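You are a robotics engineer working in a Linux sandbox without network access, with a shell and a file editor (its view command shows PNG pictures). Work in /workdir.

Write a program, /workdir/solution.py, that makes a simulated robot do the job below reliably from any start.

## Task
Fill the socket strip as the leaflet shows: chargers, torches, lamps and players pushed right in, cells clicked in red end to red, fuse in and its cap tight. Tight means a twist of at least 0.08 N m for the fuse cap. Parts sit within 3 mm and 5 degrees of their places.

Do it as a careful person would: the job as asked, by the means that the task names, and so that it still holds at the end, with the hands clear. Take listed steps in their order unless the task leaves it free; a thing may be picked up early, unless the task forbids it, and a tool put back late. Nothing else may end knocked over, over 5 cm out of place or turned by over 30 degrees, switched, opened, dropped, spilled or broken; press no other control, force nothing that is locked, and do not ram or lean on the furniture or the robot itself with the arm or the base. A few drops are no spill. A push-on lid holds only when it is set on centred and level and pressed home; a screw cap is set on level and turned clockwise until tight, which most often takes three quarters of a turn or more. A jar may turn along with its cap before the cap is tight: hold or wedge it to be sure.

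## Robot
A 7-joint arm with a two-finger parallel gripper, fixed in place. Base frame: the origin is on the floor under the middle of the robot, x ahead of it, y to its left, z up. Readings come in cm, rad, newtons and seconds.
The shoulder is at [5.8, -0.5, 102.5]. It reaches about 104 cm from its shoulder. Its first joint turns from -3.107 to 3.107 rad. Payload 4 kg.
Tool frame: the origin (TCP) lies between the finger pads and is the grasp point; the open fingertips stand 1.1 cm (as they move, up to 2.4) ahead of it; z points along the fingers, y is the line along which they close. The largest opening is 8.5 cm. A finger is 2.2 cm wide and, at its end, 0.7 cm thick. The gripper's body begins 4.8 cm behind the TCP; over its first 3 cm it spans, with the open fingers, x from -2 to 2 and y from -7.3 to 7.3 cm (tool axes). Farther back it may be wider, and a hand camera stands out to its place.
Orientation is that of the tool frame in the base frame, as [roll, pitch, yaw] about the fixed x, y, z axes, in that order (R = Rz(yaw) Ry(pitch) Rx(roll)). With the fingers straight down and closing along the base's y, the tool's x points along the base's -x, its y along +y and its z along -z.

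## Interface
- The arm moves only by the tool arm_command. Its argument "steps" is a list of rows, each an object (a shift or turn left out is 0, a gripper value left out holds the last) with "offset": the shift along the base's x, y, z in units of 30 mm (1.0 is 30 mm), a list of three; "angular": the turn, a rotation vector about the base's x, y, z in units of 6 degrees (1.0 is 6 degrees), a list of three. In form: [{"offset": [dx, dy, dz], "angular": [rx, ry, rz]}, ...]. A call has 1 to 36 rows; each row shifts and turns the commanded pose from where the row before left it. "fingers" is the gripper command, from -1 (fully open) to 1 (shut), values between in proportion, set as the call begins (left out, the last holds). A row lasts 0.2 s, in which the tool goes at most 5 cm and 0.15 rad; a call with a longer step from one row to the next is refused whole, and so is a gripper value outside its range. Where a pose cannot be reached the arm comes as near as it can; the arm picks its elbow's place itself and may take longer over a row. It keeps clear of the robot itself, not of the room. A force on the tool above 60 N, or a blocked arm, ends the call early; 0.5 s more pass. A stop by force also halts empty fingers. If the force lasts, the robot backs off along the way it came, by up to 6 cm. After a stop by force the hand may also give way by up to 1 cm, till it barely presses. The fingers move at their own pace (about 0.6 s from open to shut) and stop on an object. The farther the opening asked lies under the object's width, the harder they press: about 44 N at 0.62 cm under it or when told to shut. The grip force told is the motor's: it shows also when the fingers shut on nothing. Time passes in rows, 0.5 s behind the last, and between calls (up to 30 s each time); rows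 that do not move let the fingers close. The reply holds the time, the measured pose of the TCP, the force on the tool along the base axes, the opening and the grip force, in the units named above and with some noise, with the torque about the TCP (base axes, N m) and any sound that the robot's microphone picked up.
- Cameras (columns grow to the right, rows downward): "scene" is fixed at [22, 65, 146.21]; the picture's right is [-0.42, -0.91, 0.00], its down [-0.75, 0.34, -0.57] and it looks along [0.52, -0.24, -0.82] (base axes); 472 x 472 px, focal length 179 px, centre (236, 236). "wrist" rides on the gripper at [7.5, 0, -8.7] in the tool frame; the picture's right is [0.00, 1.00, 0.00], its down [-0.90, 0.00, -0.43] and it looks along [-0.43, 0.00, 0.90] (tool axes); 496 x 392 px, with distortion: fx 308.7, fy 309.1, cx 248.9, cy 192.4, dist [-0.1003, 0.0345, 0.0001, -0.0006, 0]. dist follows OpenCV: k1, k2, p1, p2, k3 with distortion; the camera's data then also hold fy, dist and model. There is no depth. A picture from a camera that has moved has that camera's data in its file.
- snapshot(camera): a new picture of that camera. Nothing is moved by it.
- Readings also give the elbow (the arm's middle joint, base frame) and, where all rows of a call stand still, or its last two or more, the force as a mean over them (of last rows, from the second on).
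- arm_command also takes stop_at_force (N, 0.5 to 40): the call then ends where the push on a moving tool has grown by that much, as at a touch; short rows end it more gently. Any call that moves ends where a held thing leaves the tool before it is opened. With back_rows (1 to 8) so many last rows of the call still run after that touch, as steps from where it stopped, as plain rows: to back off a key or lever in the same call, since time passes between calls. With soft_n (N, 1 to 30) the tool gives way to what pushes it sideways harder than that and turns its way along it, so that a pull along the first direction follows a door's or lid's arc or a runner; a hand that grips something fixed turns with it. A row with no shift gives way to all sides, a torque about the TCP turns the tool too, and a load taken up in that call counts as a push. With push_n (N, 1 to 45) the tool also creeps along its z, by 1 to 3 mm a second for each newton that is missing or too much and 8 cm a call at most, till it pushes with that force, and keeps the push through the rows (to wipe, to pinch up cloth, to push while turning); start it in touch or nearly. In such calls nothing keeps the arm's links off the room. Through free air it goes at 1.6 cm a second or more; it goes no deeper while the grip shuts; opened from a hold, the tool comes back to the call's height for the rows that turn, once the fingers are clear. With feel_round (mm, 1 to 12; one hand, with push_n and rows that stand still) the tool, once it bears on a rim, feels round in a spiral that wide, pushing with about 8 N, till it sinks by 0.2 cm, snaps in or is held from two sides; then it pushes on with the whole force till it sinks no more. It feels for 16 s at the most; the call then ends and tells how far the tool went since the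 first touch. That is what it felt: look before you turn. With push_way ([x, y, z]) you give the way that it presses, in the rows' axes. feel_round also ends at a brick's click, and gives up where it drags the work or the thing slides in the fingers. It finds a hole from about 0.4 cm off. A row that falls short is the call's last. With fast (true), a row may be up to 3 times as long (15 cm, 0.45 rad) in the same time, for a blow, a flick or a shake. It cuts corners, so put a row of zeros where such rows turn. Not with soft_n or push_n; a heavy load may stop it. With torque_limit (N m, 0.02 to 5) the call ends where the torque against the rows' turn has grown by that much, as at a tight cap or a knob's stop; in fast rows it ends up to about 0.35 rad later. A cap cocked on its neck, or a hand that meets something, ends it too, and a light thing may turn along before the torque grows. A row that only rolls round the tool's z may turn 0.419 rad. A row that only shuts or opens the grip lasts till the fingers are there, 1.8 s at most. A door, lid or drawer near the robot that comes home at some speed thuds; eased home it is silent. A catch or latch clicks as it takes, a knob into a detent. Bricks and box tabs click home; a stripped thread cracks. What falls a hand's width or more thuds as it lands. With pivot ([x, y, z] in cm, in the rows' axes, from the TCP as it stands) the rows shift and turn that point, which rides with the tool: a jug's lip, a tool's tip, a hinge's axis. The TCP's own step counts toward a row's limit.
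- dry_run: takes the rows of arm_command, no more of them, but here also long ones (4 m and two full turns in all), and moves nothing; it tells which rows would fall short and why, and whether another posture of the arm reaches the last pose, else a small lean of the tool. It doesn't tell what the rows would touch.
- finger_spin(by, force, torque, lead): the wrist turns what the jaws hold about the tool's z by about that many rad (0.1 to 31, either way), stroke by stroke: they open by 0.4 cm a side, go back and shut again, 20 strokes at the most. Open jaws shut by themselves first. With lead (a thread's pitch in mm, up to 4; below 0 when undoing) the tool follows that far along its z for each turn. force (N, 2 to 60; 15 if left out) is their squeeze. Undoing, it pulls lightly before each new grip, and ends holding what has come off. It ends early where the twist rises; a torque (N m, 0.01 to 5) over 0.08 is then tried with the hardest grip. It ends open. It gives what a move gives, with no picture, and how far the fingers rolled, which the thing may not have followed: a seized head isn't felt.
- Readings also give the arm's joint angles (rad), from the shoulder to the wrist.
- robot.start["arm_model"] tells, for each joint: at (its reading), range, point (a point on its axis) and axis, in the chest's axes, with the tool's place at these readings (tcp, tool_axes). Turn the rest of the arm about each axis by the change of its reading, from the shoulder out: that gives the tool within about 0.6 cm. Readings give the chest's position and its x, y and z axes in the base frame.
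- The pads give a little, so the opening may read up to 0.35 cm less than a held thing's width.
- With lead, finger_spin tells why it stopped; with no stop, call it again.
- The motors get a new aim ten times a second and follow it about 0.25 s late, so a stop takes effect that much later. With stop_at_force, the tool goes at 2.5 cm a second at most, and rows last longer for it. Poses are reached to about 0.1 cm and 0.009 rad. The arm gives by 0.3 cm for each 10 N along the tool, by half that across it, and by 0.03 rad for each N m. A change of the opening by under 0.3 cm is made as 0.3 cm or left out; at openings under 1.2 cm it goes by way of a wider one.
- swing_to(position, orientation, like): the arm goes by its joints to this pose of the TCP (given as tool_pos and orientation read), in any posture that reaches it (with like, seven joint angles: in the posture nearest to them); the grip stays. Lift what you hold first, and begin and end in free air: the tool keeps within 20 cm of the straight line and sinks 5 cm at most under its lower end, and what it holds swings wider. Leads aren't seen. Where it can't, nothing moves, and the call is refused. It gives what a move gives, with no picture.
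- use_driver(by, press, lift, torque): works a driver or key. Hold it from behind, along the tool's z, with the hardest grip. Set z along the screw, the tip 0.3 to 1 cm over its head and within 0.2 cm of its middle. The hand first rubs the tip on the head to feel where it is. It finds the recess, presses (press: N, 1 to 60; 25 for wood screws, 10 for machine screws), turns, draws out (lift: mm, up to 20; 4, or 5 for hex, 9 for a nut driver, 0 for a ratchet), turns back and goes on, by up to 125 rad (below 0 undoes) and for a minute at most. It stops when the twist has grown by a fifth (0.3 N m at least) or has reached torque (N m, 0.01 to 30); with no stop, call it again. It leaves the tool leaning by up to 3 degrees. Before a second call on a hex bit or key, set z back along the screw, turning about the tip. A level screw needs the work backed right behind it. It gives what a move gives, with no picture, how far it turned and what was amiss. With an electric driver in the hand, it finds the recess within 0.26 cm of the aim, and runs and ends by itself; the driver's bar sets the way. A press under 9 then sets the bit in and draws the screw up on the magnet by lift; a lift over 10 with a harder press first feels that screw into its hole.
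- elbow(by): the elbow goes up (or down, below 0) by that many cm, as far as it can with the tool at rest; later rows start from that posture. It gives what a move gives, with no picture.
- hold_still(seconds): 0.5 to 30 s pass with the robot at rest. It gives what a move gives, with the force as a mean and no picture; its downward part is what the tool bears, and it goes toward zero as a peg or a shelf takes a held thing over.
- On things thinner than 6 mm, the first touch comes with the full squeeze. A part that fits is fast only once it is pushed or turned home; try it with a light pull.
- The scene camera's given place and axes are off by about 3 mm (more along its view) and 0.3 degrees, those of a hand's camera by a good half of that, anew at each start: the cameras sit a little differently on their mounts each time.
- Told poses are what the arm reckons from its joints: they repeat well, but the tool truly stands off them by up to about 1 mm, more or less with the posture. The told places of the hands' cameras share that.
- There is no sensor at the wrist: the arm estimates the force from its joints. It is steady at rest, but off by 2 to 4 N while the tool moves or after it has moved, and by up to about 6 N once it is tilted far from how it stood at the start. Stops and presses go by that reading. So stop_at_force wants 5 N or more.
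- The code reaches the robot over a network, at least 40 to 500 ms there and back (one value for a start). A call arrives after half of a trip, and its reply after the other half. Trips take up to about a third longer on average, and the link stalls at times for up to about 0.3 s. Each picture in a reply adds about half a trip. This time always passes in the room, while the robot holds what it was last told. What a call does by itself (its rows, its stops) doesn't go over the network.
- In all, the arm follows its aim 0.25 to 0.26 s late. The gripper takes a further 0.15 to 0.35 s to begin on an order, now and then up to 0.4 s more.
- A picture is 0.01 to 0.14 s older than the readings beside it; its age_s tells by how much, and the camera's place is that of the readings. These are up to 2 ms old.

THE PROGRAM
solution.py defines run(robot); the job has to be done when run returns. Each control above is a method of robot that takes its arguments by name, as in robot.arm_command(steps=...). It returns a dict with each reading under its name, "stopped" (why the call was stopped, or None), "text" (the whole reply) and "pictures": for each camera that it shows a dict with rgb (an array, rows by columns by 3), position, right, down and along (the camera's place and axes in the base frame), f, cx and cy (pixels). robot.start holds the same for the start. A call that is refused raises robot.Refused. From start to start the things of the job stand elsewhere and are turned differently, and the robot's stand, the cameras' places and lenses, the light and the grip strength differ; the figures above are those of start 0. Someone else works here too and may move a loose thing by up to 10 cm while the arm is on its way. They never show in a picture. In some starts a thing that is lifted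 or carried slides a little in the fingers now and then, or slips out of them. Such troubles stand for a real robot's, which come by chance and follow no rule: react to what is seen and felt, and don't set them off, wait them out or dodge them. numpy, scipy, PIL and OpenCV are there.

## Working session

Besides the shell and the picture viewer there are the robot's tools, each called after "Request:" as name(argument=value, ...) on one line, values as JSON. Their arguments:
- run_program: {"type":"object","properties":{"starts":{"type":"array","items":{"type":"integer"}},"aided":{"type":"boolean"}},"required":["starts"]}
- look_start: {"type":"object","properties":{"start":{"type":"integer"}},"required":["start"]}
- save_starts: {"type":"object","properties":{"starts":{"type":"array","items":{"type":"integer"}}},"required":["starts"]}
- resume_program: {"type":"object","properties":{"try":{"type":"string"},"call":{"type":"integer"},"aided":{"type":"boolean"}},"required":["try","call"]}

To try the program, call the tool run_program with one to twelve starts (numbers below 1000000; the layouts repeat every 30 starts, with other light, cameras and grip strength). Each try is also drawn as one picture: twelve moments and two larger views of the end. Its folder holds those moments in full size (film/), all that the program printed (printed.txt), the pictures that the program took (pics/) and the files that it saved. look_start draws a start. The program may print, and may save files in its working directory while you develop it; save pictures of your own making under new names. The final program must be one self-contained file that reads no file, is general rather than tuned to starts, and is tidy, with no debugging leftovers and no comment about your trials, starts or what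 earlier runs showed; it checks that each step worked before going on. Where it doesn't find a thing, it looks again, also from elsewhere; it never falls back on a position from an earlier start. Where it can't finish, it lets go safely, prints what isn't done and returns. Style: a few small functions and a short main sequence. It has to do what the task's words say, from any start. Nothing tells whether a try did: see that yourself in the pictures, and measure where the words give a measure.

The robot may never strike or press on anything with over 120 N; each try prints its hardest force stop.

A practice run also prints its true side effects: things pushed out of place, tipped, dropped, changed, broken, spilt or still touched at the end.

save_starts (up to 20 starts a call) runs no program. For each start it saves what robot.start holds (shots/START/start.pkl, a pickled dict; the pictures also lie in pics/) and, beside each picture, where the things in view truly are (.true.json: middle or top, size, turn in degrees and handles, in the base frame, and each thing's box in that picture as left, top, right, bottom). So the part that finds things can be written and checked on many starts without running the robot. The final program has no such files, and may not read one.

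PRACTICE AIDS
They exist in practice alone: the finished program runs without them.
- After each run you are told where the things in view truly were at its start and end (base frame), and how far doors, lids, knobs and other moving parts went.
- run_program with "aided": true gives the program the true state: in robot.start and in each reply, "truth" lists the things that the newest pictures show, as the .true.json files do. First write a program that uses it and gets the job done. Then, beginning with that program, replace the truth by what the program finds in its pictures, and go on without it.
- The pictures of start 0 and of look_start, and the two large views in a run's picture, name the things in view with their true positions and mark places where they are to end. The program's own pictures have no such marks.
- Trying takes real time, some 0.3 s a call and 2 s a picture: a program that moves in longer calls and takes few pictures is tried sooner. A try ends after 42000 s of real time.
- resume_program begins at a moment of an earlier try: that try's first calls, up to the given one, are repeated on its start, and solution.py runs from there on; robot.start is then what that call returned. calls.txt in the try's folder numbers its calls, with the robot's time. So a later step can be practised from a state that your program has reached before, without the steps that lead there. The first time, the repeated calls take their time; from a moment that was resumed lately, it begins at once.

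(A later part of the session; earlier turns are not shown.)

Request:
run_program(starts=[161,162,163,164,165,166,167,168,169,170,171,172])

```text
start 161: the program ran to its end; ended at 1337 s after 692 calls; force stops 0; side effects: none; picture: runs/046_start161/film.png
truly, at the start (base frame, cm): black usb charger middle [41.1, 38.1, 76.7], turned -45.0 degrees; red usb torch middle [24.1, 36.1, 73.8], turned -70.0 degrees; green usb lamp middle [14.8, 52.3, 77.7], turned -45.0 degrees; teal cell charger middle [55.8, 23.4, 76.9], turned -45.0 degrees; rechargeable cell middle [43.3, 27.1, 74.9], turned -45.0 degrees; rechargeable cell middle [40.1, 23.9, 74.9], turned 135.0 degrees; white usb charger middle [27.5, 54.3, 76.7], turned -120.0 degrees; blue usb player middle [29.0, 38.2, 76.9], turned -45.0 degrees; yellow usb torch middle [12.3, 45.7, 73.8], turned -135.0 degrees; purple cell charger middle [33.7, 45.5, 76.9], turned -45.0 degrees; rechargeable cell middle [49.3, 20.9, 74.9], turned 135.0 degrees; rechargeable cell middle [46.2, 18.0, 74.9], turned -45.0 degrees; grey usb charger middle [48.5, 30.7, 76.7], turned -45.0 degrees; pink usb player middle [32.5, 34.7, 76.9], turned -45.0 degrees; orange usb lamp middle [21.9, 45.3, 77.7], turned -45.0 degrees; fuse cap middle [70.0, 18.6, 74.1], turned -63.0 degrees
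truly, at the end (base frame, cm): black usb charger middle [38.4, 54.3, 77.7], turned -45.0 degrees; red usb torch middle [37.4, 55.3, 83.2], turned -45.0 degrees; green usb lamp middle [39.5, 53.2, 83.8], turned -45.0 degrees; teal cell charger middle [44.1, 48.5, 77.9], turned -45.0 degrees; rechargeable cell middle [45.2, 49.6, 80.5], turned -45.0 degrees; rechargeable cell middle [43.1, 47.5, 80.5], turned -45.0 degrees; white usb charger middle [50.0, 42.7, 77.7], turned -45.0 degrees; blue usb player middle [49.0, 43.7, 83.0], turned -45.0 degrees; yellow usb torch middle [51.1, 41.6, 83.2], turned -45.0 degrees; purple cell charger middle [55.7, 36.9, 77.9], turned -45.0 degrees; rechargeable cell middle [56.8, 38.0, 80.5], turned -45.0 degrees; rechargeable cell middle [54.7, 35.9, 80.5], turned -45.0 degrees; grey usb charger middle [61.6, 31.1, 77.7], turned -45.0 degrees; pink usb player middle [60.6, 32.1, 83.0], turned -45.0 degrees; orange usb lamp middle [62.6, 30.1, 83.8], turned -45.0 degrees; fuse cap middle [32.0, 60.6, 78.1], turned 29.0 degrees
All parts are in.

start 162: the program ran to its end; ended at 1429 s after 776 calls; force stops 0; side effects: none; picture: runs/046_start162/film.png
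truly, at the start (base frame, cm): fuse middle [66.5, 14.9, 75.1], turned -45.0 degrees; black usb charger middle [57.4, 36.1, 76.7], turned 142.0 degrees; red usb torch middle [39.6, 41.7, 77.1], turned -45.0 degrees; green usb lamp middle [29.0, 52.3, 77.7], turned -45.0 degrees; teal cell charger middle [80.6, 18.9, 75.6], turned 157.0 degrees; rechargeable cell middle [57.5, 27.1, 74.9], turned -45.0 degrees; rechargeable cell middle [54.2, 23.9, 74.9], turned 135.0 degrees; white usb charger middle [40.6, 52.8, 76.7], turned -45.0 degrees; blue usb player middle [43.1, 38.2, 76.9], turned -45.0 degrees; yellow usb torch middle [28.0, 45.6, 73.8], turned -80.0 degrees; purple cell charger middle [47.9, 45.5, 76.9], turned -45.0 degrees; rechargeable cell middle [63.3, 21.0, 74.9], turned 135.0 degrees; rechargeable cell middle [60.4, 18.0, 74.9], turned -45.0 degrees; grey usb charger middle [62.6, 30.7, 76.7], turned -45.0 degrees; pink usb player middle [46.7, 34.7, 76.9], turned -45.0 degrees; orange usb lamp middle [36.0, 45.3, 77.7], turned -45.0 degrees
truly, at the end (base frame, cm): black usb charger middle [52.5, 54.3, 77.7], turned -45.0 degrees; red usb torch middle [51.5, 55.2, 83.2], turned -45.0 degrees; green usb lamp middle [53.5, 53.3, 83.8], turned -45.0 degrees; teal cell charger middle [58.2, 48.5, 77.9], turned -45.0 degrees; rechargeable cell middle [71.0, 38.1, 80.5], turned -45.0 degrees; rechargeable cell middle [57.2, 47.5, 80.5], turned -45.0 degrees; white usb charger middle [64.1, 42.7, 77.7], turned -45.0 degrees; blue usb player middle [63.2, 43.7, 83.0], turned -45.0 degrees; yellow usb torch middle [65.2, 41.7, 83.2], turned -45.0 degrees; purple cell charger middle [69.9, 37.0, 77.9], turned -45.0 degrees; rechargeable cell middle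 [59.3, 49.6, 80.5], turned -45.0 degrees; rechargeable cell middle [68.8, 35.9, 80.6], turned -45.0 degrees; grey usb charger middle [75.7, 31.1, 77.7], turned -45.0 degrees; pink usb player middle [74.8, 32.1, 83.0], turned 135.0 degrees; orange usb lamp middle [76.7, 30.1, 83.8], turned -45.0 degrees; fuse cap middle [46.1, 60.6, 78.1], turned -138.0 degrees
All parts are in.

start 163: the program ran to its end; ended at 1564 s after 919 calls; force stops 0; side effects: none; picture: runs/046_start163/film.png
truly, at the start (base frame, cm): fuse middle [55.9, 4.3, 75.1], turned -45.0 degrees; black usb charger middle [44.7, 27.5, 76.7], turned -45.0 degrees; red usb torch middle [23.0, 29.0, 73.8], turned 144.0 degrees; green usb lamp middle [18.4, 41.7, 77.7], turned -45.0 degrees; teal cell charger middle [62.6, 11.9, 76.9], turned 163.0 degrees; rechargeable cell middle [46.9, 16.5, 74.9], turned -45.0 degrees; rechargeable cell middle [43.6, 13.3, 74.9], turned 135.0 degrees; white usb charger middle [31.8, 40.7, 76.7], turned 18.0 degrees; blue usb player middle [32.5, 27.6, 76.9], turned -45.0 degrees; yellow usb torch middle [19.2, 35.3, 73.8], turned -47.0 degrees; purple cell charger middle [37.3, 34.9, 76.9], turned -45.0 degrees; rechargeable cell middle [52.7, 10.4, 74.9], turned 135.0 degrees; rechargeable cell middle [49.8, 7.4, 74.9], turned -45.0 degrees; grey usb charger middle [52.0, 20.1, 76.7], turned -45.0 degrees; pink usb player middle [36.1, 24.1, 76.9], turned -45.0 degrees; orange usb lamp middle [25.4, 34.7, 77.7], turned -45.0 degrees
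truly, at the end (base frame, cm): black usb charger middle [41.9, 43.6, 77.7], turned -45.0 degrees; red usb torch middle [41.0, 44.6, 83.2], turned -45.0 degrees; green usb lamp middle [42.9, 42.6, 83.8], turned -45.0 degrees; teal cell charger middle [47.7, 37.9, 77.9], turned -45.0 degrees; rechargeable cell middle [48.7, 39.0, 80.6], turned -45.0 degrees; rechargeable cell middle [46.6, 36.9, 80.6], turned -45.0 degrees; white usb charger middle [53.5, 32.1, 77.7], turned -45.0 degrees; blue usb player middle [52.5, 33.1, 83.0], turned -45.0 degrees; yellow usb torch middle [54.5, 31.1, 83.2], turned -45.0 degrees; purple cell charger middle [59.3, 26.3, 77.9], turned -45.0 degrees; rechargeable cell middle [60.3, 27.4, 80.5], turned -45.0 degrees; rechargeable cell middle [58.2, 25.3, 80.5], turned -45.0 degrees; grey usb charger middle [65.1, 20.5, 77.7], turned -45.0 degrees; pink usb player middle [64.2, 21.5, 83.0], turned -45.0 degrees; orange usb lamp middle [66.1, 19.5, 83.8], turned 135.0 degrees; fuse cap middle [35.5, 50.0, 78.1], turned -85.0 degrees
cell 2: it left the fingers
cell 2: it slipped out of the fingers
blue player: it has slid too far to be carried
pink player: it left the fingers
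pink player: it slipped out of the fingers
All parts are in.

start 164: the program ran to its end; ended at 1571 s after 794 calls; force stops 0; side effects: none; picture: runs/046_start164/film.png
truly, at the start (base frame, cm): fuse middle [59.4, 14.9, 75.1], turned -45.0 degrees; black usb charger middle [48.2, 38.1, 76.7], turned -45.0 degrees; red usb torch middle [30.8, 36.8, 73.8], turned 137.0 degrees; green usb lamp middle [21.9, 52.3, 77.7], turned -45.0 degrees; teal cell charger middle [62.9, 23.4, 76.9], turned -45.0 degrees; rechargeable cell middle [50.4, 27.1, 74.9], turned -45.0 degrees; rechargeable cell middle [47.2, 23.9, 74.9], turned 135.0 degrees; white usb charger middle [33.5, 52.8, 76.7], turned -45.0 degrees; blue usb player middle [36.0, 38.2, 76.9], turned -45.0 degrees; yellow usb torch middle [20.9, 44.7, 73.8], turned -135.0 degrees; purple cell charger middle [40.8, 45.5, 76.9], turned -45.0 degrees; rechargeable cell middle [56.3, 21.0, 74.9], turned 135.0 degrees; rechargeable cell middle [53.3, 18.0, 74.9], turned -45.0 degrees; grey usb charger middle [55.6, 30.7, 76.7], turned -45.0 degrees; pink usb player middle [39.6, 34.7, 76.9], turned -45.0 degrees; orange usb lamp middle [29.0, 45.3, 77.7], turned -45.0 degrees
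truly, at the end (base frame, cm): black usb charger middle [45.4, 54.3, 77.7], turned -45.0 degrees; red usb torch middle [44.5, 55.3, 83.2], turned 135.0 degrees; green usb lamp middle [46.5, 53.2, 83.8], turned -45.0 degrees; teal cell charger middle [51.2, 48.5, 77.9], turned -45.0 degrees; rechargeable cell middle [52.3, 49.6, 80.5], turned -45.0 degrees; rechargeable cell middle [61.7, 35.9, 80.5], turned -45.0 degrees; white usb charger middle [57.0, 42.7, 77.7], turned -45.0 degrees; blue usb player middle [56.1, 43.6, 83.0], turned -45.0 degrees; yellow usb torch middle [58.0, 41.7, 83.2], turned 135.0 degrees; purple cell charger middle [62.8, 36.9, 77.9], turned -45.0 degrees; rechargeable cell middle [63.9, 38.0, 80.5], turned -45.0 degrees; rechargeable cell middle [50.1, 47.5, 80.5], turned -45.0 degrees; grey usb charger middle [68.7, 31.1, 77.7], turned -45.0 degrees; pink usb player middle [67.7, 32.1, 83.0], turned -45.0 degrees; orange usb lamp middle [69.7, 30.1, 83.8], turned -45.0 degrees; fuse cap middle [39.1, 60.6, 78.1], turned -14.0 degrees
fuse cap: the fingers closed to 3.25 cm, not 2.6 cm
All parts are in.

start 165: the program ran to its end; ended at 1678 s after 844 calls; force stops 0; side effects: none; picture: runs/046_start165/film.png
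truly, at the start (base frame, cm): black usb charger middle [44.7, 27.4, 76.7], turned -45.0 degrees; red usb torch middle [30.9, 35.4, 73.8], turned 134.0 degrees; green usb lamp middle [18.4, 41.7, 77.7], turned -45.0 degrees; teal cell charger middle [59.3, 12.8, 76.9], turned -45.0 degrees; rechargeable cell middle [46.9, 16.5, 74.9], turned -45.0 degrees; rechargeable cell middle [43.6, 13.2, 74.9], turned 135.0 degrees; white usb charger middle [31.5, 46.0, 76.7], turned 43.0 degrees; blue usb player middle [32.5, 27.6, 76.9], turned -45.0 degrees; yellow usb torch middle [17.5, 35.1, 73.8], turned -62.0 degrees; purple cell charger middle [37.3, 34.9, 76.9], turned -45.0 degrees; rechargeable cell middle [52.8, 10.3, 74.9], turned 135.0 degrees; rechargeable cell middle [49.8, 7.3, 74.9], turned -45.0 degrees; grey usb charger middle [52.0, 20.1, 76.7], turned -45.0 degrees; pink usb player middle [36.1, 24.0, 76.9], turned -45.0 degrees; orange usb lamp middle [25.5, 34.6, 77.7], turned -45.0 degrees; fuse cap middle [58.7, -4.7, 74.5], turned 112.0 degrees
truly, at the end (base frame, cm): black usb charger middle [41.9, 43.6, 77.7], turned -45.0 degrees; red usb torch middle [41.0, 44.6, 83.2], turned -44.0 degrees; green usb lamp middle [42.9, 42.6, 83.8], turned -45.0 degrees; teal cell charger middle [47.7, 37.9, 77.9], turned -45.0 degrees; rechargeable cell middle [60.3, 27.4, 80.5], turned -45.0 degrees; rechargeable cell middle [58.2, 25.3, 80.5], turned -45.0 degrees; white usb charger middle [53.5, 32.0, 77.7], turned -45.0 degrees; blue usb player middle [52.6, 33.0, 83.0], turned -45.0 degrees; yellow usb torch middle [54.5, 31.1, 83.2], turned -44.0 degrees; purple cell charger middle [59.3, 26.3, 77.9], turned -45.0 degrees; rechargeable cell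 middle [48.7, 39.0, 80.5], turned -45.0 degrees; rechargeable cell middle [46.6, 36.9, 80.5], turned -45.0 degrees; grey usb charger middle [65.1, 20.4, 77.7], turned -45.0 degrees; pink usb player middle [64.1, 21.4, 83.0], turned -45.0 degrees; orange usb lamp middle [66.1, 19.5, 83.9], turned 135.0 degrees; fuse cap middle [35.6, 50.0, 78.1], turned -162.0 degrees
grey charger: it left the fingers
grey charger: it slipped out of the fingers
All parts are in.

start 166: the program ran to its end; ended at 1690 s after 972 calls; force stops 1, the hardest at 60 N; side effects: none; picture: runs/046_start166/film.png
truly, at the start (base frame, cm): black usb charger middle [45.0, -45.3, 76.6], turned 22.0 degrees; red usb torch middle [40.1, -27.6, 73.8], turned -135.0 degrees; green usb lamp middle [55.9, -18.4, 77.7], turned -135.0 degrees; teal cell charger middle [24.6, -61.4, 76.9], turned 167.0 degrees; rechargeable cell middle [30.6, -46.9, 74.9], turned -135.0 degrees; rechargeable cell middle [26.0, -45.0, 74.9], turned 46.0 degrees; white usb charger middle [56.3, -30.0, 76.7], turned -135.0 degrees; blue usb player middle [41.7, -32.5, 76.9], turned -135.0 degrees; yellow usb torch middle [55.4, -24.5, 73.8], turned 39.0 degrees; purple cell charger middle [49.0, -37.3, 76.9], turned -135.0 degrees; rechargeable cell middle [24.5, -52.7, 74.9], turned 45.0 degrees; rechargeable cell middle [21.5, -49.8, 74.9], turned -135.0 degrees; grey usb charger middle [34.2, -52.0, 76.7], turned -135.0 degrees; pink usb player middle [38.2, -36.1, 76.9], turned -135.0 degrees; orange usb lamp middle [48.8, -25.4, 77.7], turned -135.0 degrees; fuse cap middle [11.0, -59.9, 74.5], turned -124.0 degrees
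truly, at the end (base frame, cm): black usb charger middle [57.8, -41.9, 77.7], turned -135.0 degrees; red usb torch middle [58.8, -40.9, 83.2], turned -135.0 degrees; green usb lamp middle [56.8, -42.9, 83.8], turned -135.0 degrees; teal cell charger middle [52.0, -47.7, 77.9], turned -135.0 degrees; rechargeable cell middle [41.5, -60.3, 80.5], turned -135.0 degrees; rechargeable cell middle [39.4, -58.2, 80.5], turned -135.0 degrees; white usb charger middle [46.2, -53.5, 77.7], turned -135.0 degrees; blue usb player middle [47.2, -52.5, 83.0], turned -135.0 degrees; yellow usb torch middle [45.2, -54.5, 83.2], turned 45.0 degrees; purple cell charger middle [40.5, -59.3, 77.9], turned -135.0 degrees; rechargeable cell middle [53.1, -48.7, 80.5], turned -135.0 degrees; rechargeable cell middle [51.0, -46.6, 80.5], turned -135.0 degrees; grey usb charger middle [34.6, -65.1, 77.7], turned -135.0 degrees; pink usb player middle [35.6, -64.1, 83.0], turned -135.0 degrees; orange usb lamp middle [33.6, -66.1, 83.8], turned -135.0 degrees; fuse cap middle [64.1, -35.6, 78.1], turned 12.0 degrees
cell 4: the fingers closed to 0.0 cm, not 1.4 cm
cell 4: it did not click in
cell 4: it did not click in
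cell 4: it did not click in
cell 4: the fingers closed to 0.0 cm, not 1.4 cm
All parts are in.

start 167: the program ran to its end; ended at 1548 s after 743 calls; force stops 0; side effects: none; picture: runs/046_start167/film.png
truly, at the start (base frame, cm): fuse middle [55.9, 4.2, 75.1], turned -45.0 degrees; black usb charger middle [44.7, 27.4, 76.7], turned -45.0 degrees; red usb torch middle [23.2, 29.8, 73.8], turned 140.0 degrees; green usb lamp middle [18.4, 41.7, 77.7], turned -45.0 degrees; teal cell charger middle [59.3, 12.8, 76.9], turned -45.0 degrees; rechargeable cell middle [47.5, 15.7, 74.9], turned -48.0 degrees; rechargeable cell middle [43.6, 13.2, 74.9], turned 135.0 degrees; white usb charger middle [24.6, 49.5, 75.4], turned -147.0 degrees; blue usb player middle [32.5, 27.6, 76.9], turned -45.0 degrees; yellow usb torch middle [21.9, 38.2, 77.1], turned -45.0 degrees; purple cell charger middle [37.3, 34.9, 76.9], turned -45.0 degrees; rechargeable cell middle [52.8, 10.3, 74.9], turned 135.0 degrees; rechargeable cell middle [49.8, 7.3, 74.9], turned -45.0 degrees; grey usb charger middle [52.0, 20.1, 76.7], turned -45.0 degrees; pink usb player middle [36.1, 24.0, 76.9], turned -45.0 degrees; orange usb lamp middle [25.5, 34.6, 77.7], turned -45.0 degrees
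truly, at the end (base frame, cm): black usb charger middle [41.9, 43.6, 77.7], turned -45.0 degrees; red usb torch middle [41.0, 44.6, 83.2], turned -45.0 degrees; green usb lamp middle [43.1, 42.6, 83.8], turned -45.0 degrees; teal cell charger middle [47.7, 37.9, 77.9], turned -45.0 degrees; rechargeable cell middle [60.3, 27.4, 80.5], turned -45.0 degrees; rechargeable cell middle [46.6, 36.9, 80.6], turned -45.0 degrees; white usb charger middle [53.5, 32.0, 77.7], turned -45.0 degrees; blue usb player middle [52.6, 33.0, 83.1], turned -45.0 degrees; yellow usb torch middle [54.5, 31.0, 83.2], turned -45.0 degrees; purple cell charger middle [59.3, 26.3, 77.9], turned -45.0 degrees; rechargeable cell middle [48.7, 39.0, 80.6], turned -45.0 degrees; rechargeable cell middle [58.2, 25.3, 80.5], turned -45.0 degrees; grey usb charger middle [65.1, 20.4, 77.7], turned -45.0 degrees; pink usb player middle [64.1, 21.4, 83.0], turned -45.0 degrees; orange usb lamp middle [66.1, 19.5, 83.8], turned 135.0 degrees; fuse cap middle [35.6, 50.0, 78.1], turned 82.0 degrees
All parts are in.

start 168: the program ran to its end; ended at 1826 s after 960 calls; force stops 0; side effects: none; picture: runs/046_start168/film.png
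truly, at the start (base frame, cm): fuse middle [48.8, 18.4, 75.1], turned -45.0 degrees; black usb charger middle [37.6, 41.6, 76.7], turned -45.0 degrees; red usb torch middle [21.9, 45.3, 77.1], turned -45.0 degrees; green usb lamp middle [11.3, 55.9, 77.7], turned -45.0 degrees; teal cell charger middle [60.3, 19.7, 75.6], turned 82.0 degrees; rechargeable cell middle [39.8, 30.6, 74.9], turned -45.0 degrees; rechargeable cell middle [36.5, 27.4, 74.9], turned 135.0 degrees; white usb charger middle [22.9, 56.3, 76.7], turned -45.0 degrees; blue usb player middle [25.4, 41.7, 76.9], turned -45.0 degrees; yellow usb torch middle [14.1, 45.5, 73.8], turned 9.0 degrees; purple cell charger middle [30.2, 49.0, 76.9], turned -45.0 degrees; rechargeable cell middle [45.7, 24.5, 74.9], turned 135.0 degrees; rechargeable cell middle [42.7, 21.5, 74.9], turned -45.0 degrees; grey usb charger middle [45.0, 34.2, 76.7], turned -45.0 degrees; pink usb player middle [29.0, 38.2, 76.9], turned -45.0 degrees; orange usb lamp middle [18.4, 48.8, 77.7], turned -45.0 degrees
truly, at the end (base frame, cm): black usb charger middle [34.8, 57.8, 77.7], turned -45.0 degrees; red usb torch middle [33.9, 58.8, 83.2], turned -45.0 degrees; green usb lamp middle [35.8, 56.8, 83.8], turned -45.0 degrees; teal cell charger middle [40.6, 52.1, 77.9], turned -45.0 degrees; rechargeable cell middle [53.3, 41.6, 80.5], turned -45.0 degrees; rechargeable cell middle [51.1, 39.4, 80.5], turned -45.0 degrees; white usb charger middle [46.4, 46.2, 77.7], turned -45.0 degrees; blue usb player middle [45.5, 47.2, 83.0], turned -45.0 degrees; yellow usb torch middle [47.4, 45.2, 83.2], turned -45.0 degrees; purple cell charger middle [52.2, 40.5, 77.9], turned -45.0 degrees; rechargeable cell middle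 [41.6, 53.1, 80.5], turned -45.0 degrees; rechargeable cell middle [39.5, 51.0, 80.5], turned -45.0 degrees; grey usb charger middle [58.0, 34.6, 77.7], turned -45.0 degrees; pink usb player middle [57.1, 35.6, 83.0], turned -45.0 degrees; orange usb lamp middle [59.0, 33.6, 83.8], turned -45.0 degrees; fuse cap middle [28.5, 64.1, 78.1], turned 179.0 degrees
teal charger: it left the fingers
cell 3: it left the fingers
cell 3: it slipped out of the fingers
cell 3: it left the fingers
cell 3: it slipped out of the fingers
cell 3: it left the fingers
cell 3: it slipped out of the fingers
All parts are in.

start 169: the program ran to its end; ended at 1889 s after 940 calls; force stops 0; side effects: none; picture: runs/046_start169/film.png
truly, at the start (base frame, cm): fuse middle [66.5, 14.9, 75.1], turned -45.0 degrees; black usb charger middle [55.3, 38.1, 76.7], turned -45.0 degrees; red usb torch middle [41.9, 44.9, 73.8], turned -39.0 degrees; green usb lamp middle [29.0, 52.3, 77.7], turned -45.0 degrees; teal cell charger middle [72.9, 18.9, 76.8], turned -114.0 degrees; rechargeable cell middle [57.5, 27.1, 74.9], turned -45.0 degrees; rechargeable cell middle [54.2, 23.9, 74.9], turned 135.0 degrees; white usb charger middle [42.1, 57.2, 76.7], turned 72.0 degrees; blue usb player middle [43.1, 38.2, 76.9], turned -45.0 degrees; yellow usb torch middle [31.5, 42.9, 73.8], turned 3.0 degrees; purple cell charger middle [50.0, 43.1, 76.9], turned -47.0 degrees; rechargeable cell middle [63.3, 21.0, 74.9], turned 135.0 degrees; rechargeable cell middle [60.4, 18.0, 74.9], turned -45.0 degrees; grey usb charger middle [62.6, 30.7, 76.7], turned -45.0 degrees; pink usb player middle [46.7, 34.7, 76.9], turned -45.0 degrees; orange usb lamp middle [36.0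, 45.3, 77.7], turned -45.0 degrees
truly, at the end (base frame, cm): black usb charger middle [52.5, 54.3, 77.7], turned -45.0 degrees; red usb torch middle [51.5, 55.3, 83.2], turned 136.0 degrees; green usb lamp middle [53.5, 53.3, 83.8], turned -45.0 degrees; teal cell charger middle [58.2, 48.5, 77.9], turned -45.0 degrees; rechargeable cell middle [59.3, 49.6, 80.5], turned -45.0 degrees; rechargeable cell middle [57.2, 47.5, 80.5], turned -45.0 degrees; white usb charger middle [64.1, 42.7, 77.7], turned -45.0 degrees; blue usb player middle [63.1, 43.7, 83.0], turned -45.0 degrees; yellow usb torch middle [65.1, 41.7, 83.2], turned -44.0 degrees; purple cell charger middle [69.9, 36.9, 77.9], turned -45.0 degrees; rechargeable cell middle [71.0, 38.0, 80.5], turned -45.0 degrees; rechargeable cell middle [68.8, 35.9, 80.6], turned -45.0 degrees; grey usb charger middle [75.7, 31.1, 77.7], turned -45.0 degrees; pink usb player middle [74.7, 32.1, 83.0], turned -45.0 degrees; orange usb lamp middle [76.8, 30.1, 83.8], turned -45.0 degrees; fuse cap middle [46.1, 60.6, 78.1], turned -60.0 degrees
cell 1: it left the fingers
cell 1: it slipped out of the fingers
cell 1: it slipped out of the fingers
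cell 1: it slipped out of the fingers
All parts are in.

start 170: the program ran to its end; ended at 2242 s after 1290 calls; force stops 0; side effects: none; picture: runs/046_start170/film.png
truly, at the start (base frame, cm): fuse middle [59.4, 21.9, 75.1], turned -45.0 degrees; black usb charger middle [48.2, 45.1, 76.7], turned -45.0 degrees; red usb torch middle [32.5, 48.8, 77.1], turned -45.0 degrees; green usb lamp middle [21.9, 59.4, 77.7], turned -45.0 degrees; teal cell charger middle [66.9, 28.5, 76.9], turned 145.0 degrees; rechargeable cell middle [50.4, 34.1, 74.9], turned -45.0 degrees; rechargeable cell middle [47.2, 30.9, 74.9], turned 135.0 degrees; white usb charger middle [33.5, 59.8, 76.7], turned -45.0 degrees; blue usb player middle [36.0, 45.3, 76.9], turned -45.0 degrees; purple cell charger middle [42.2, 50.7, 76.9], turned 145.0 degrees; rechargeable cell middle [56.3, 28.0, 74.9], turned 135.0 degrees; rechargeable cell middle [53.3, 25.0, 74.9], turned -45.0 degrees; grey usb charger middle [57.8, 39.5, 76.6], turned -31.0 degrees; pink usb player middle [39.6, 41.7, 76.9], turned -45.0 degrees; orange usb lamp middle [29.0, 52.3, 77.7], turned -45.0 degrees; fuse cap middle [62.9, 14.2, 74.6], turned 92.0 degrees
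truly, at the end (base frame, cm): black usb charger middle [45.4, 61.3, 77.7], turned -45.0 degrees; red usb torch middle [44.5, 62.3, 83.2], turned -46.0 degrees; green usb lamp middle [46.5, 60.3, 83.8], turned -45.0 degrees; teal cell charger middle [51.2, 55.6, 77.9], turned -45.0 degrees; rechargeable cell middle [52.3, 56.7, 80.5], turned -45.0 degrees; rechargeable cell middle [50.2, 54.6, 80.5], turned -45.0 degrees; white usb charger middle [57.0, 49.7, 77.7], turned -45.0 degrees; blue usb player middle [56.1, 50.7, 83.0], turned -45.0 degrees; yellow usb torch middle [65.6, 48.9, 73.8], turned -50.0 degrees; purple cell charger middle [62.8, 44.0, 77.9], turned -45.0 degrees; rechargeable cell middle [63.9, 45.1, 80.5], turned -45.0 degrees; rechargeable cell middle [61.7, 43.0, 80.5], turned -45.0 degrees; grey usb charger middle [68.7, 38.1, 77.7], turned -45.0 degrees; pink usb player middle [67.7, 39.2, 83.0], turned -45.0 degrees; orange usb lamp middle [69.7, 37.2, 83.8], turned -45.0 degrees; fuse cap middle [39.1, 67.7, 78.1], turned -128.0 degrees
yellow torch: the fingers closed to 6.09 cm, not 6.9 cm
yellow torch: it left the fingers
yellow torch: it slipped out of the fingers
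yellow torch: it left the fingers
yellow torch: it slipped out of the fingers
yellow torch: it was not found
yellow torch: it was not found
Not done: yellow torch.

start 171: the program ran to its end; ended at 1189 s after 696 calls; force stops 0; side effects: none; picture: runs/046_start171/film.png
truly, at the start (base frame, cm): black usb charger middle [44.7, 34.5, 76.7], turned -45.0 degrees; red usb torch middle [32.3, 24.4, 73.8], turned -135.0 degrees; green usb lamp middle [18.4, 48.8, 77.7], turned -45.0 degrees; teal cell charger middle [59.3, 19.9, 76.9], turned -45.0 degrees; rechargeable cell middle [46.9, 23.5, 74.9], turned -45.0 degrees; rechargeable cell middle [43.8, 20.1, 74.9], turned 135.0 degrees; white usb charger middle [31.2, 48.5, 76.7], turned 5.0 degrees; blue usb player middle [32.5, 34.7, 76.9], turned -45.0 degrees; yellow usb torch middle [19.0, 42.1, 73.8], turned -60.0 degrees; purple cell charger middle [37.2, 41.9, 76.9], turned -45.0 degrees; rechargeable cell middle [52.7, 17.4, 74.9], turned 135.0 degrees; rechargeable cell middle [49.8, 14.4, 74.9], turned -45.0 degrees; grey usb charger middle [52.0, 27.2, 76.7], turned -45.0 degrees; pink usb player middle [36.1, 31.1, 76.9], turned -45.0 degrees; orange usb lamp middle [25.4, 41.7, 77.7], turned -45.0 degrees; fuse cap middle [61.1, 7.7, 74.9], turned 39.0 degrees
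truly, at the end (base frame, cm): black usb charger middle [41.9, 50.7, 77.7], turned -45.0 degrees; red usb torch middle [41.0, 51.8, 83.2], turned -43.0 degrees; green usb lamp middle [42.9, 49.8, 83.8], turned -45.0 degrees; teal cell charger middle [47.6, 45.0, 77.9], turned -45.0 degrees; rechargeable cell middle [48.7, 46.1, 80.5], turned -45.0 degrees; rechargeable cell middle [46.6, 44.0, 80.5], turned -45.0 degrees; white usb charger middle [53.5, 39.1, 77.7], turned -45.0 degrees; blue usb player middle [52.5, 40.1, 83.0], turned -45.0 degrees; yellow usb torch middle [54.5, 38.1, 83.2], turned -45.0 degrees; purple cell charger middle [59.2, 33.4, 77.9], turned -45.0 degrees; rechargeable cell middle [60.3, 34.5, 80.5], turned -45.0 degrees; rechargeable cell middle [58.2, 32.4, 80.5], turned -45.0 degrees; grey usb charger middle [65.1, 27.5, 77.7], turned -45.0 degrees; pink usb player middle [64.1, 28.5, 83.0], turned -45.0 degrees; orange usb lamp middle [66.1, 26.6, 83.8], turned 135.0 degrees; fuse cap middle [35.5, 57.1, 78.1], turned 131.0 degrees
All parts are in.

start 172: the program ran to its end; ended at 1572 s after 745 calls; force stops 0; side effects: none; picture: runs/046_start172/film.png
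truly, at the start (base frame, cm): black usb charger middle [39.4, 40.3, 76.7], turned -32.0 degrees; red usb torch middle [25.5, 31.0, 73.7], turned -135.0 degrees; green usb lamp middle [14.8, 52.3, 77.7], turned -45.0 degrees; teal cell charger middle [60.7, 21.9, 76.9], turned 120.0 degrees; rechargeable cell middle [43.3, 27.1, 74.9], turned -45.0 degrees; rechargeable cell middle [40.1, 23.9, 74.9], turned 135.0 degrees; white usb charger middle [29.3, 55.1, 76.7], turned -157.0 degrees; blue usb player middle [29.0, 38.2, 76.9], turned -45.0 degrees; yellow usb torch middle [19.1, 39.5, 73.8], turned -38.0 degrees; purple cell charger middle [33.7, 45.5, 76.9], turned -45.0 degrees; rechargeable cell middle [49.2, 21.0, 74.9], turned 135.0 degrees; rechargeable cell middle [46.2, 18.0, 74.9], turned -45.0 degrees; grey usb charger middle [48.5, 30.7, 76.7], turned -45.0 degrees; pink usb player middle [32.5, 34.7, 76.9], turned -45.0 degrees; orange usb lamp middle [21.9, 45.3, 77.7], turned -45.0 degrees; fuse cap middle [53.4, 9.2, 74.9], turned 168.0 degrees
truly, at the end (base frame, cm): black usb charger middle [38.4, 54.3, 77.7], turned -45.0 degrees; red usb torch middle [37.4, 55.3, 83.2], turned -44.0 degrees; green usb lamp middle [39.3, 53.3, 83.8], turned -45.0 degrees; teal cell charger middle [44.1, 48.5, 77.9], turned -45.0 degrees; rechargeable cell middle [56.8, 38.0, 80.5], turned -45.0 degrees; rechargeable cell middle [43.0, 47.5, 80.5], turned -45.0 degrees; white usb charger middle [50.0, 42.7, 77.7], turned -45.0 degrees; blue usb player middle [49.0, 43.7, 83.0], turned -45.0 degrees; yellow usb torch middle [51.0, 41.7, 83.2], turned 135.0 degrees; purple cell charger middle [55.7, 36.9, 77.9], turned -45.0 degrees; rechargeable cell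 middle [45.1, 49.6, 80.5], turned -45.0 degrees; rechargeable cell middle [54.6, 35.9, 80.5], turned -45.0 degrees; grey usb charger middle [61.6, 31.1, 77.7], turned -45.0 degrees; pink usb player middle [60.6, 32.1, 83.0], turned -45.0 degrees; orange usb lamp middle [62.7, 30.1, 83.8], turned 135.0 degrees; fuse cap middle [32.0, 60.6, 78.1], turned -101.0 degrees
All parts are in.
```

```bash
cd /workdir; cmp solution.py final_rev12.py && echo same; ls runs/046_start170 | head; cat runs/046_start170/printed.txt; ls runs/046_start170/pics | wc -l; tail -60 runs/046_start170/calls.txt | cut -c1-200
```

```text
same
calls.txt
film
film.png
pics
printed.txt
solution.py
yellow torch: the fingers closed to 6.09 cm, not 6.9 cm
yellow torch: it left the fingers
yellow torch: it slipped out of the fingers
yellow torch: it left the fingers
yellow torch: it slipped out of the fingers
yellow torch: it was not found
yellow torch: it was not found
Not done: yellow torch.
696
1231 2143.9 s arm_command
1232 2146.8 s arm_command
1233 2147.0 s snapshot
1234 2149.5 s arm_command
1235 2149.8 s snapshot
1236 2152.3 s arm_command
1237 2152.6 s snapshot
1238 2155.1 s arm_command
1239 2155.3 s snapshot
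1240 2157.8 s arm_command
1241 2158.0 s snapshot
1242 2160.6 s arm_command
1243 2160.8 s snapshot
1244 2163.3 s arm_command
1245 2163.5 s snapshot
1246 2166.1 s arm_command
1247 2166.2 s snapshot
1248 2170.6 s arm_command
1249 2173.8 s arm_command
1250 2176.7 s arm_command
1251 2177.0 s snapshot
1252 2179.9 s arm_command
1253 2180.3 s snapshot
1254 2182.5 s arm_command
1255 2182.7 s snapshot
1256 2185.2 s arm_command
1257 2185.4 s snapshot
1258 2188.0 s arm_command
1259 2188.2 s snapshot
1260 2190.8 s arm_command
1261 2190.9 s snapshot
1262 2193.5 s arm_command
1263 2193.7 s snapshot
1264 2195.9 s arm_command
1265 2196.1 s snapshot
1266 2200.4 s arm_command
1267 2202.7 s arm_command
1268 2202.9 s snapshot
1269 2205.8 s arm_command
1270 2206.0 s snapshot
1271 2210.0 s arm_command
1272 2210.2 s snapshot
1273 2213.2 s arm_command
1274 2213.4 s snapshot
1275 2216.7 s arm_command
1276 2218.7 s arm_command
1277 2218.9 s snapshot
1278 2221.4 s arm_command
1279 2221.6 s snapshot
1280 2225.6 s arm_command
1281 2228.2 s arm_command
1282 2228.4 s snapshot
1283 2230.9 s arm_command
1284 2231.2 s snapshot
1285 2234.6 s arm_command
1286 2234.8 s snapshot
1287 2237.2 s arm_command
1288 2237.4 s snapshot
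1289 2240.4 s arm_command
1290 2242.3 s arm_command
```

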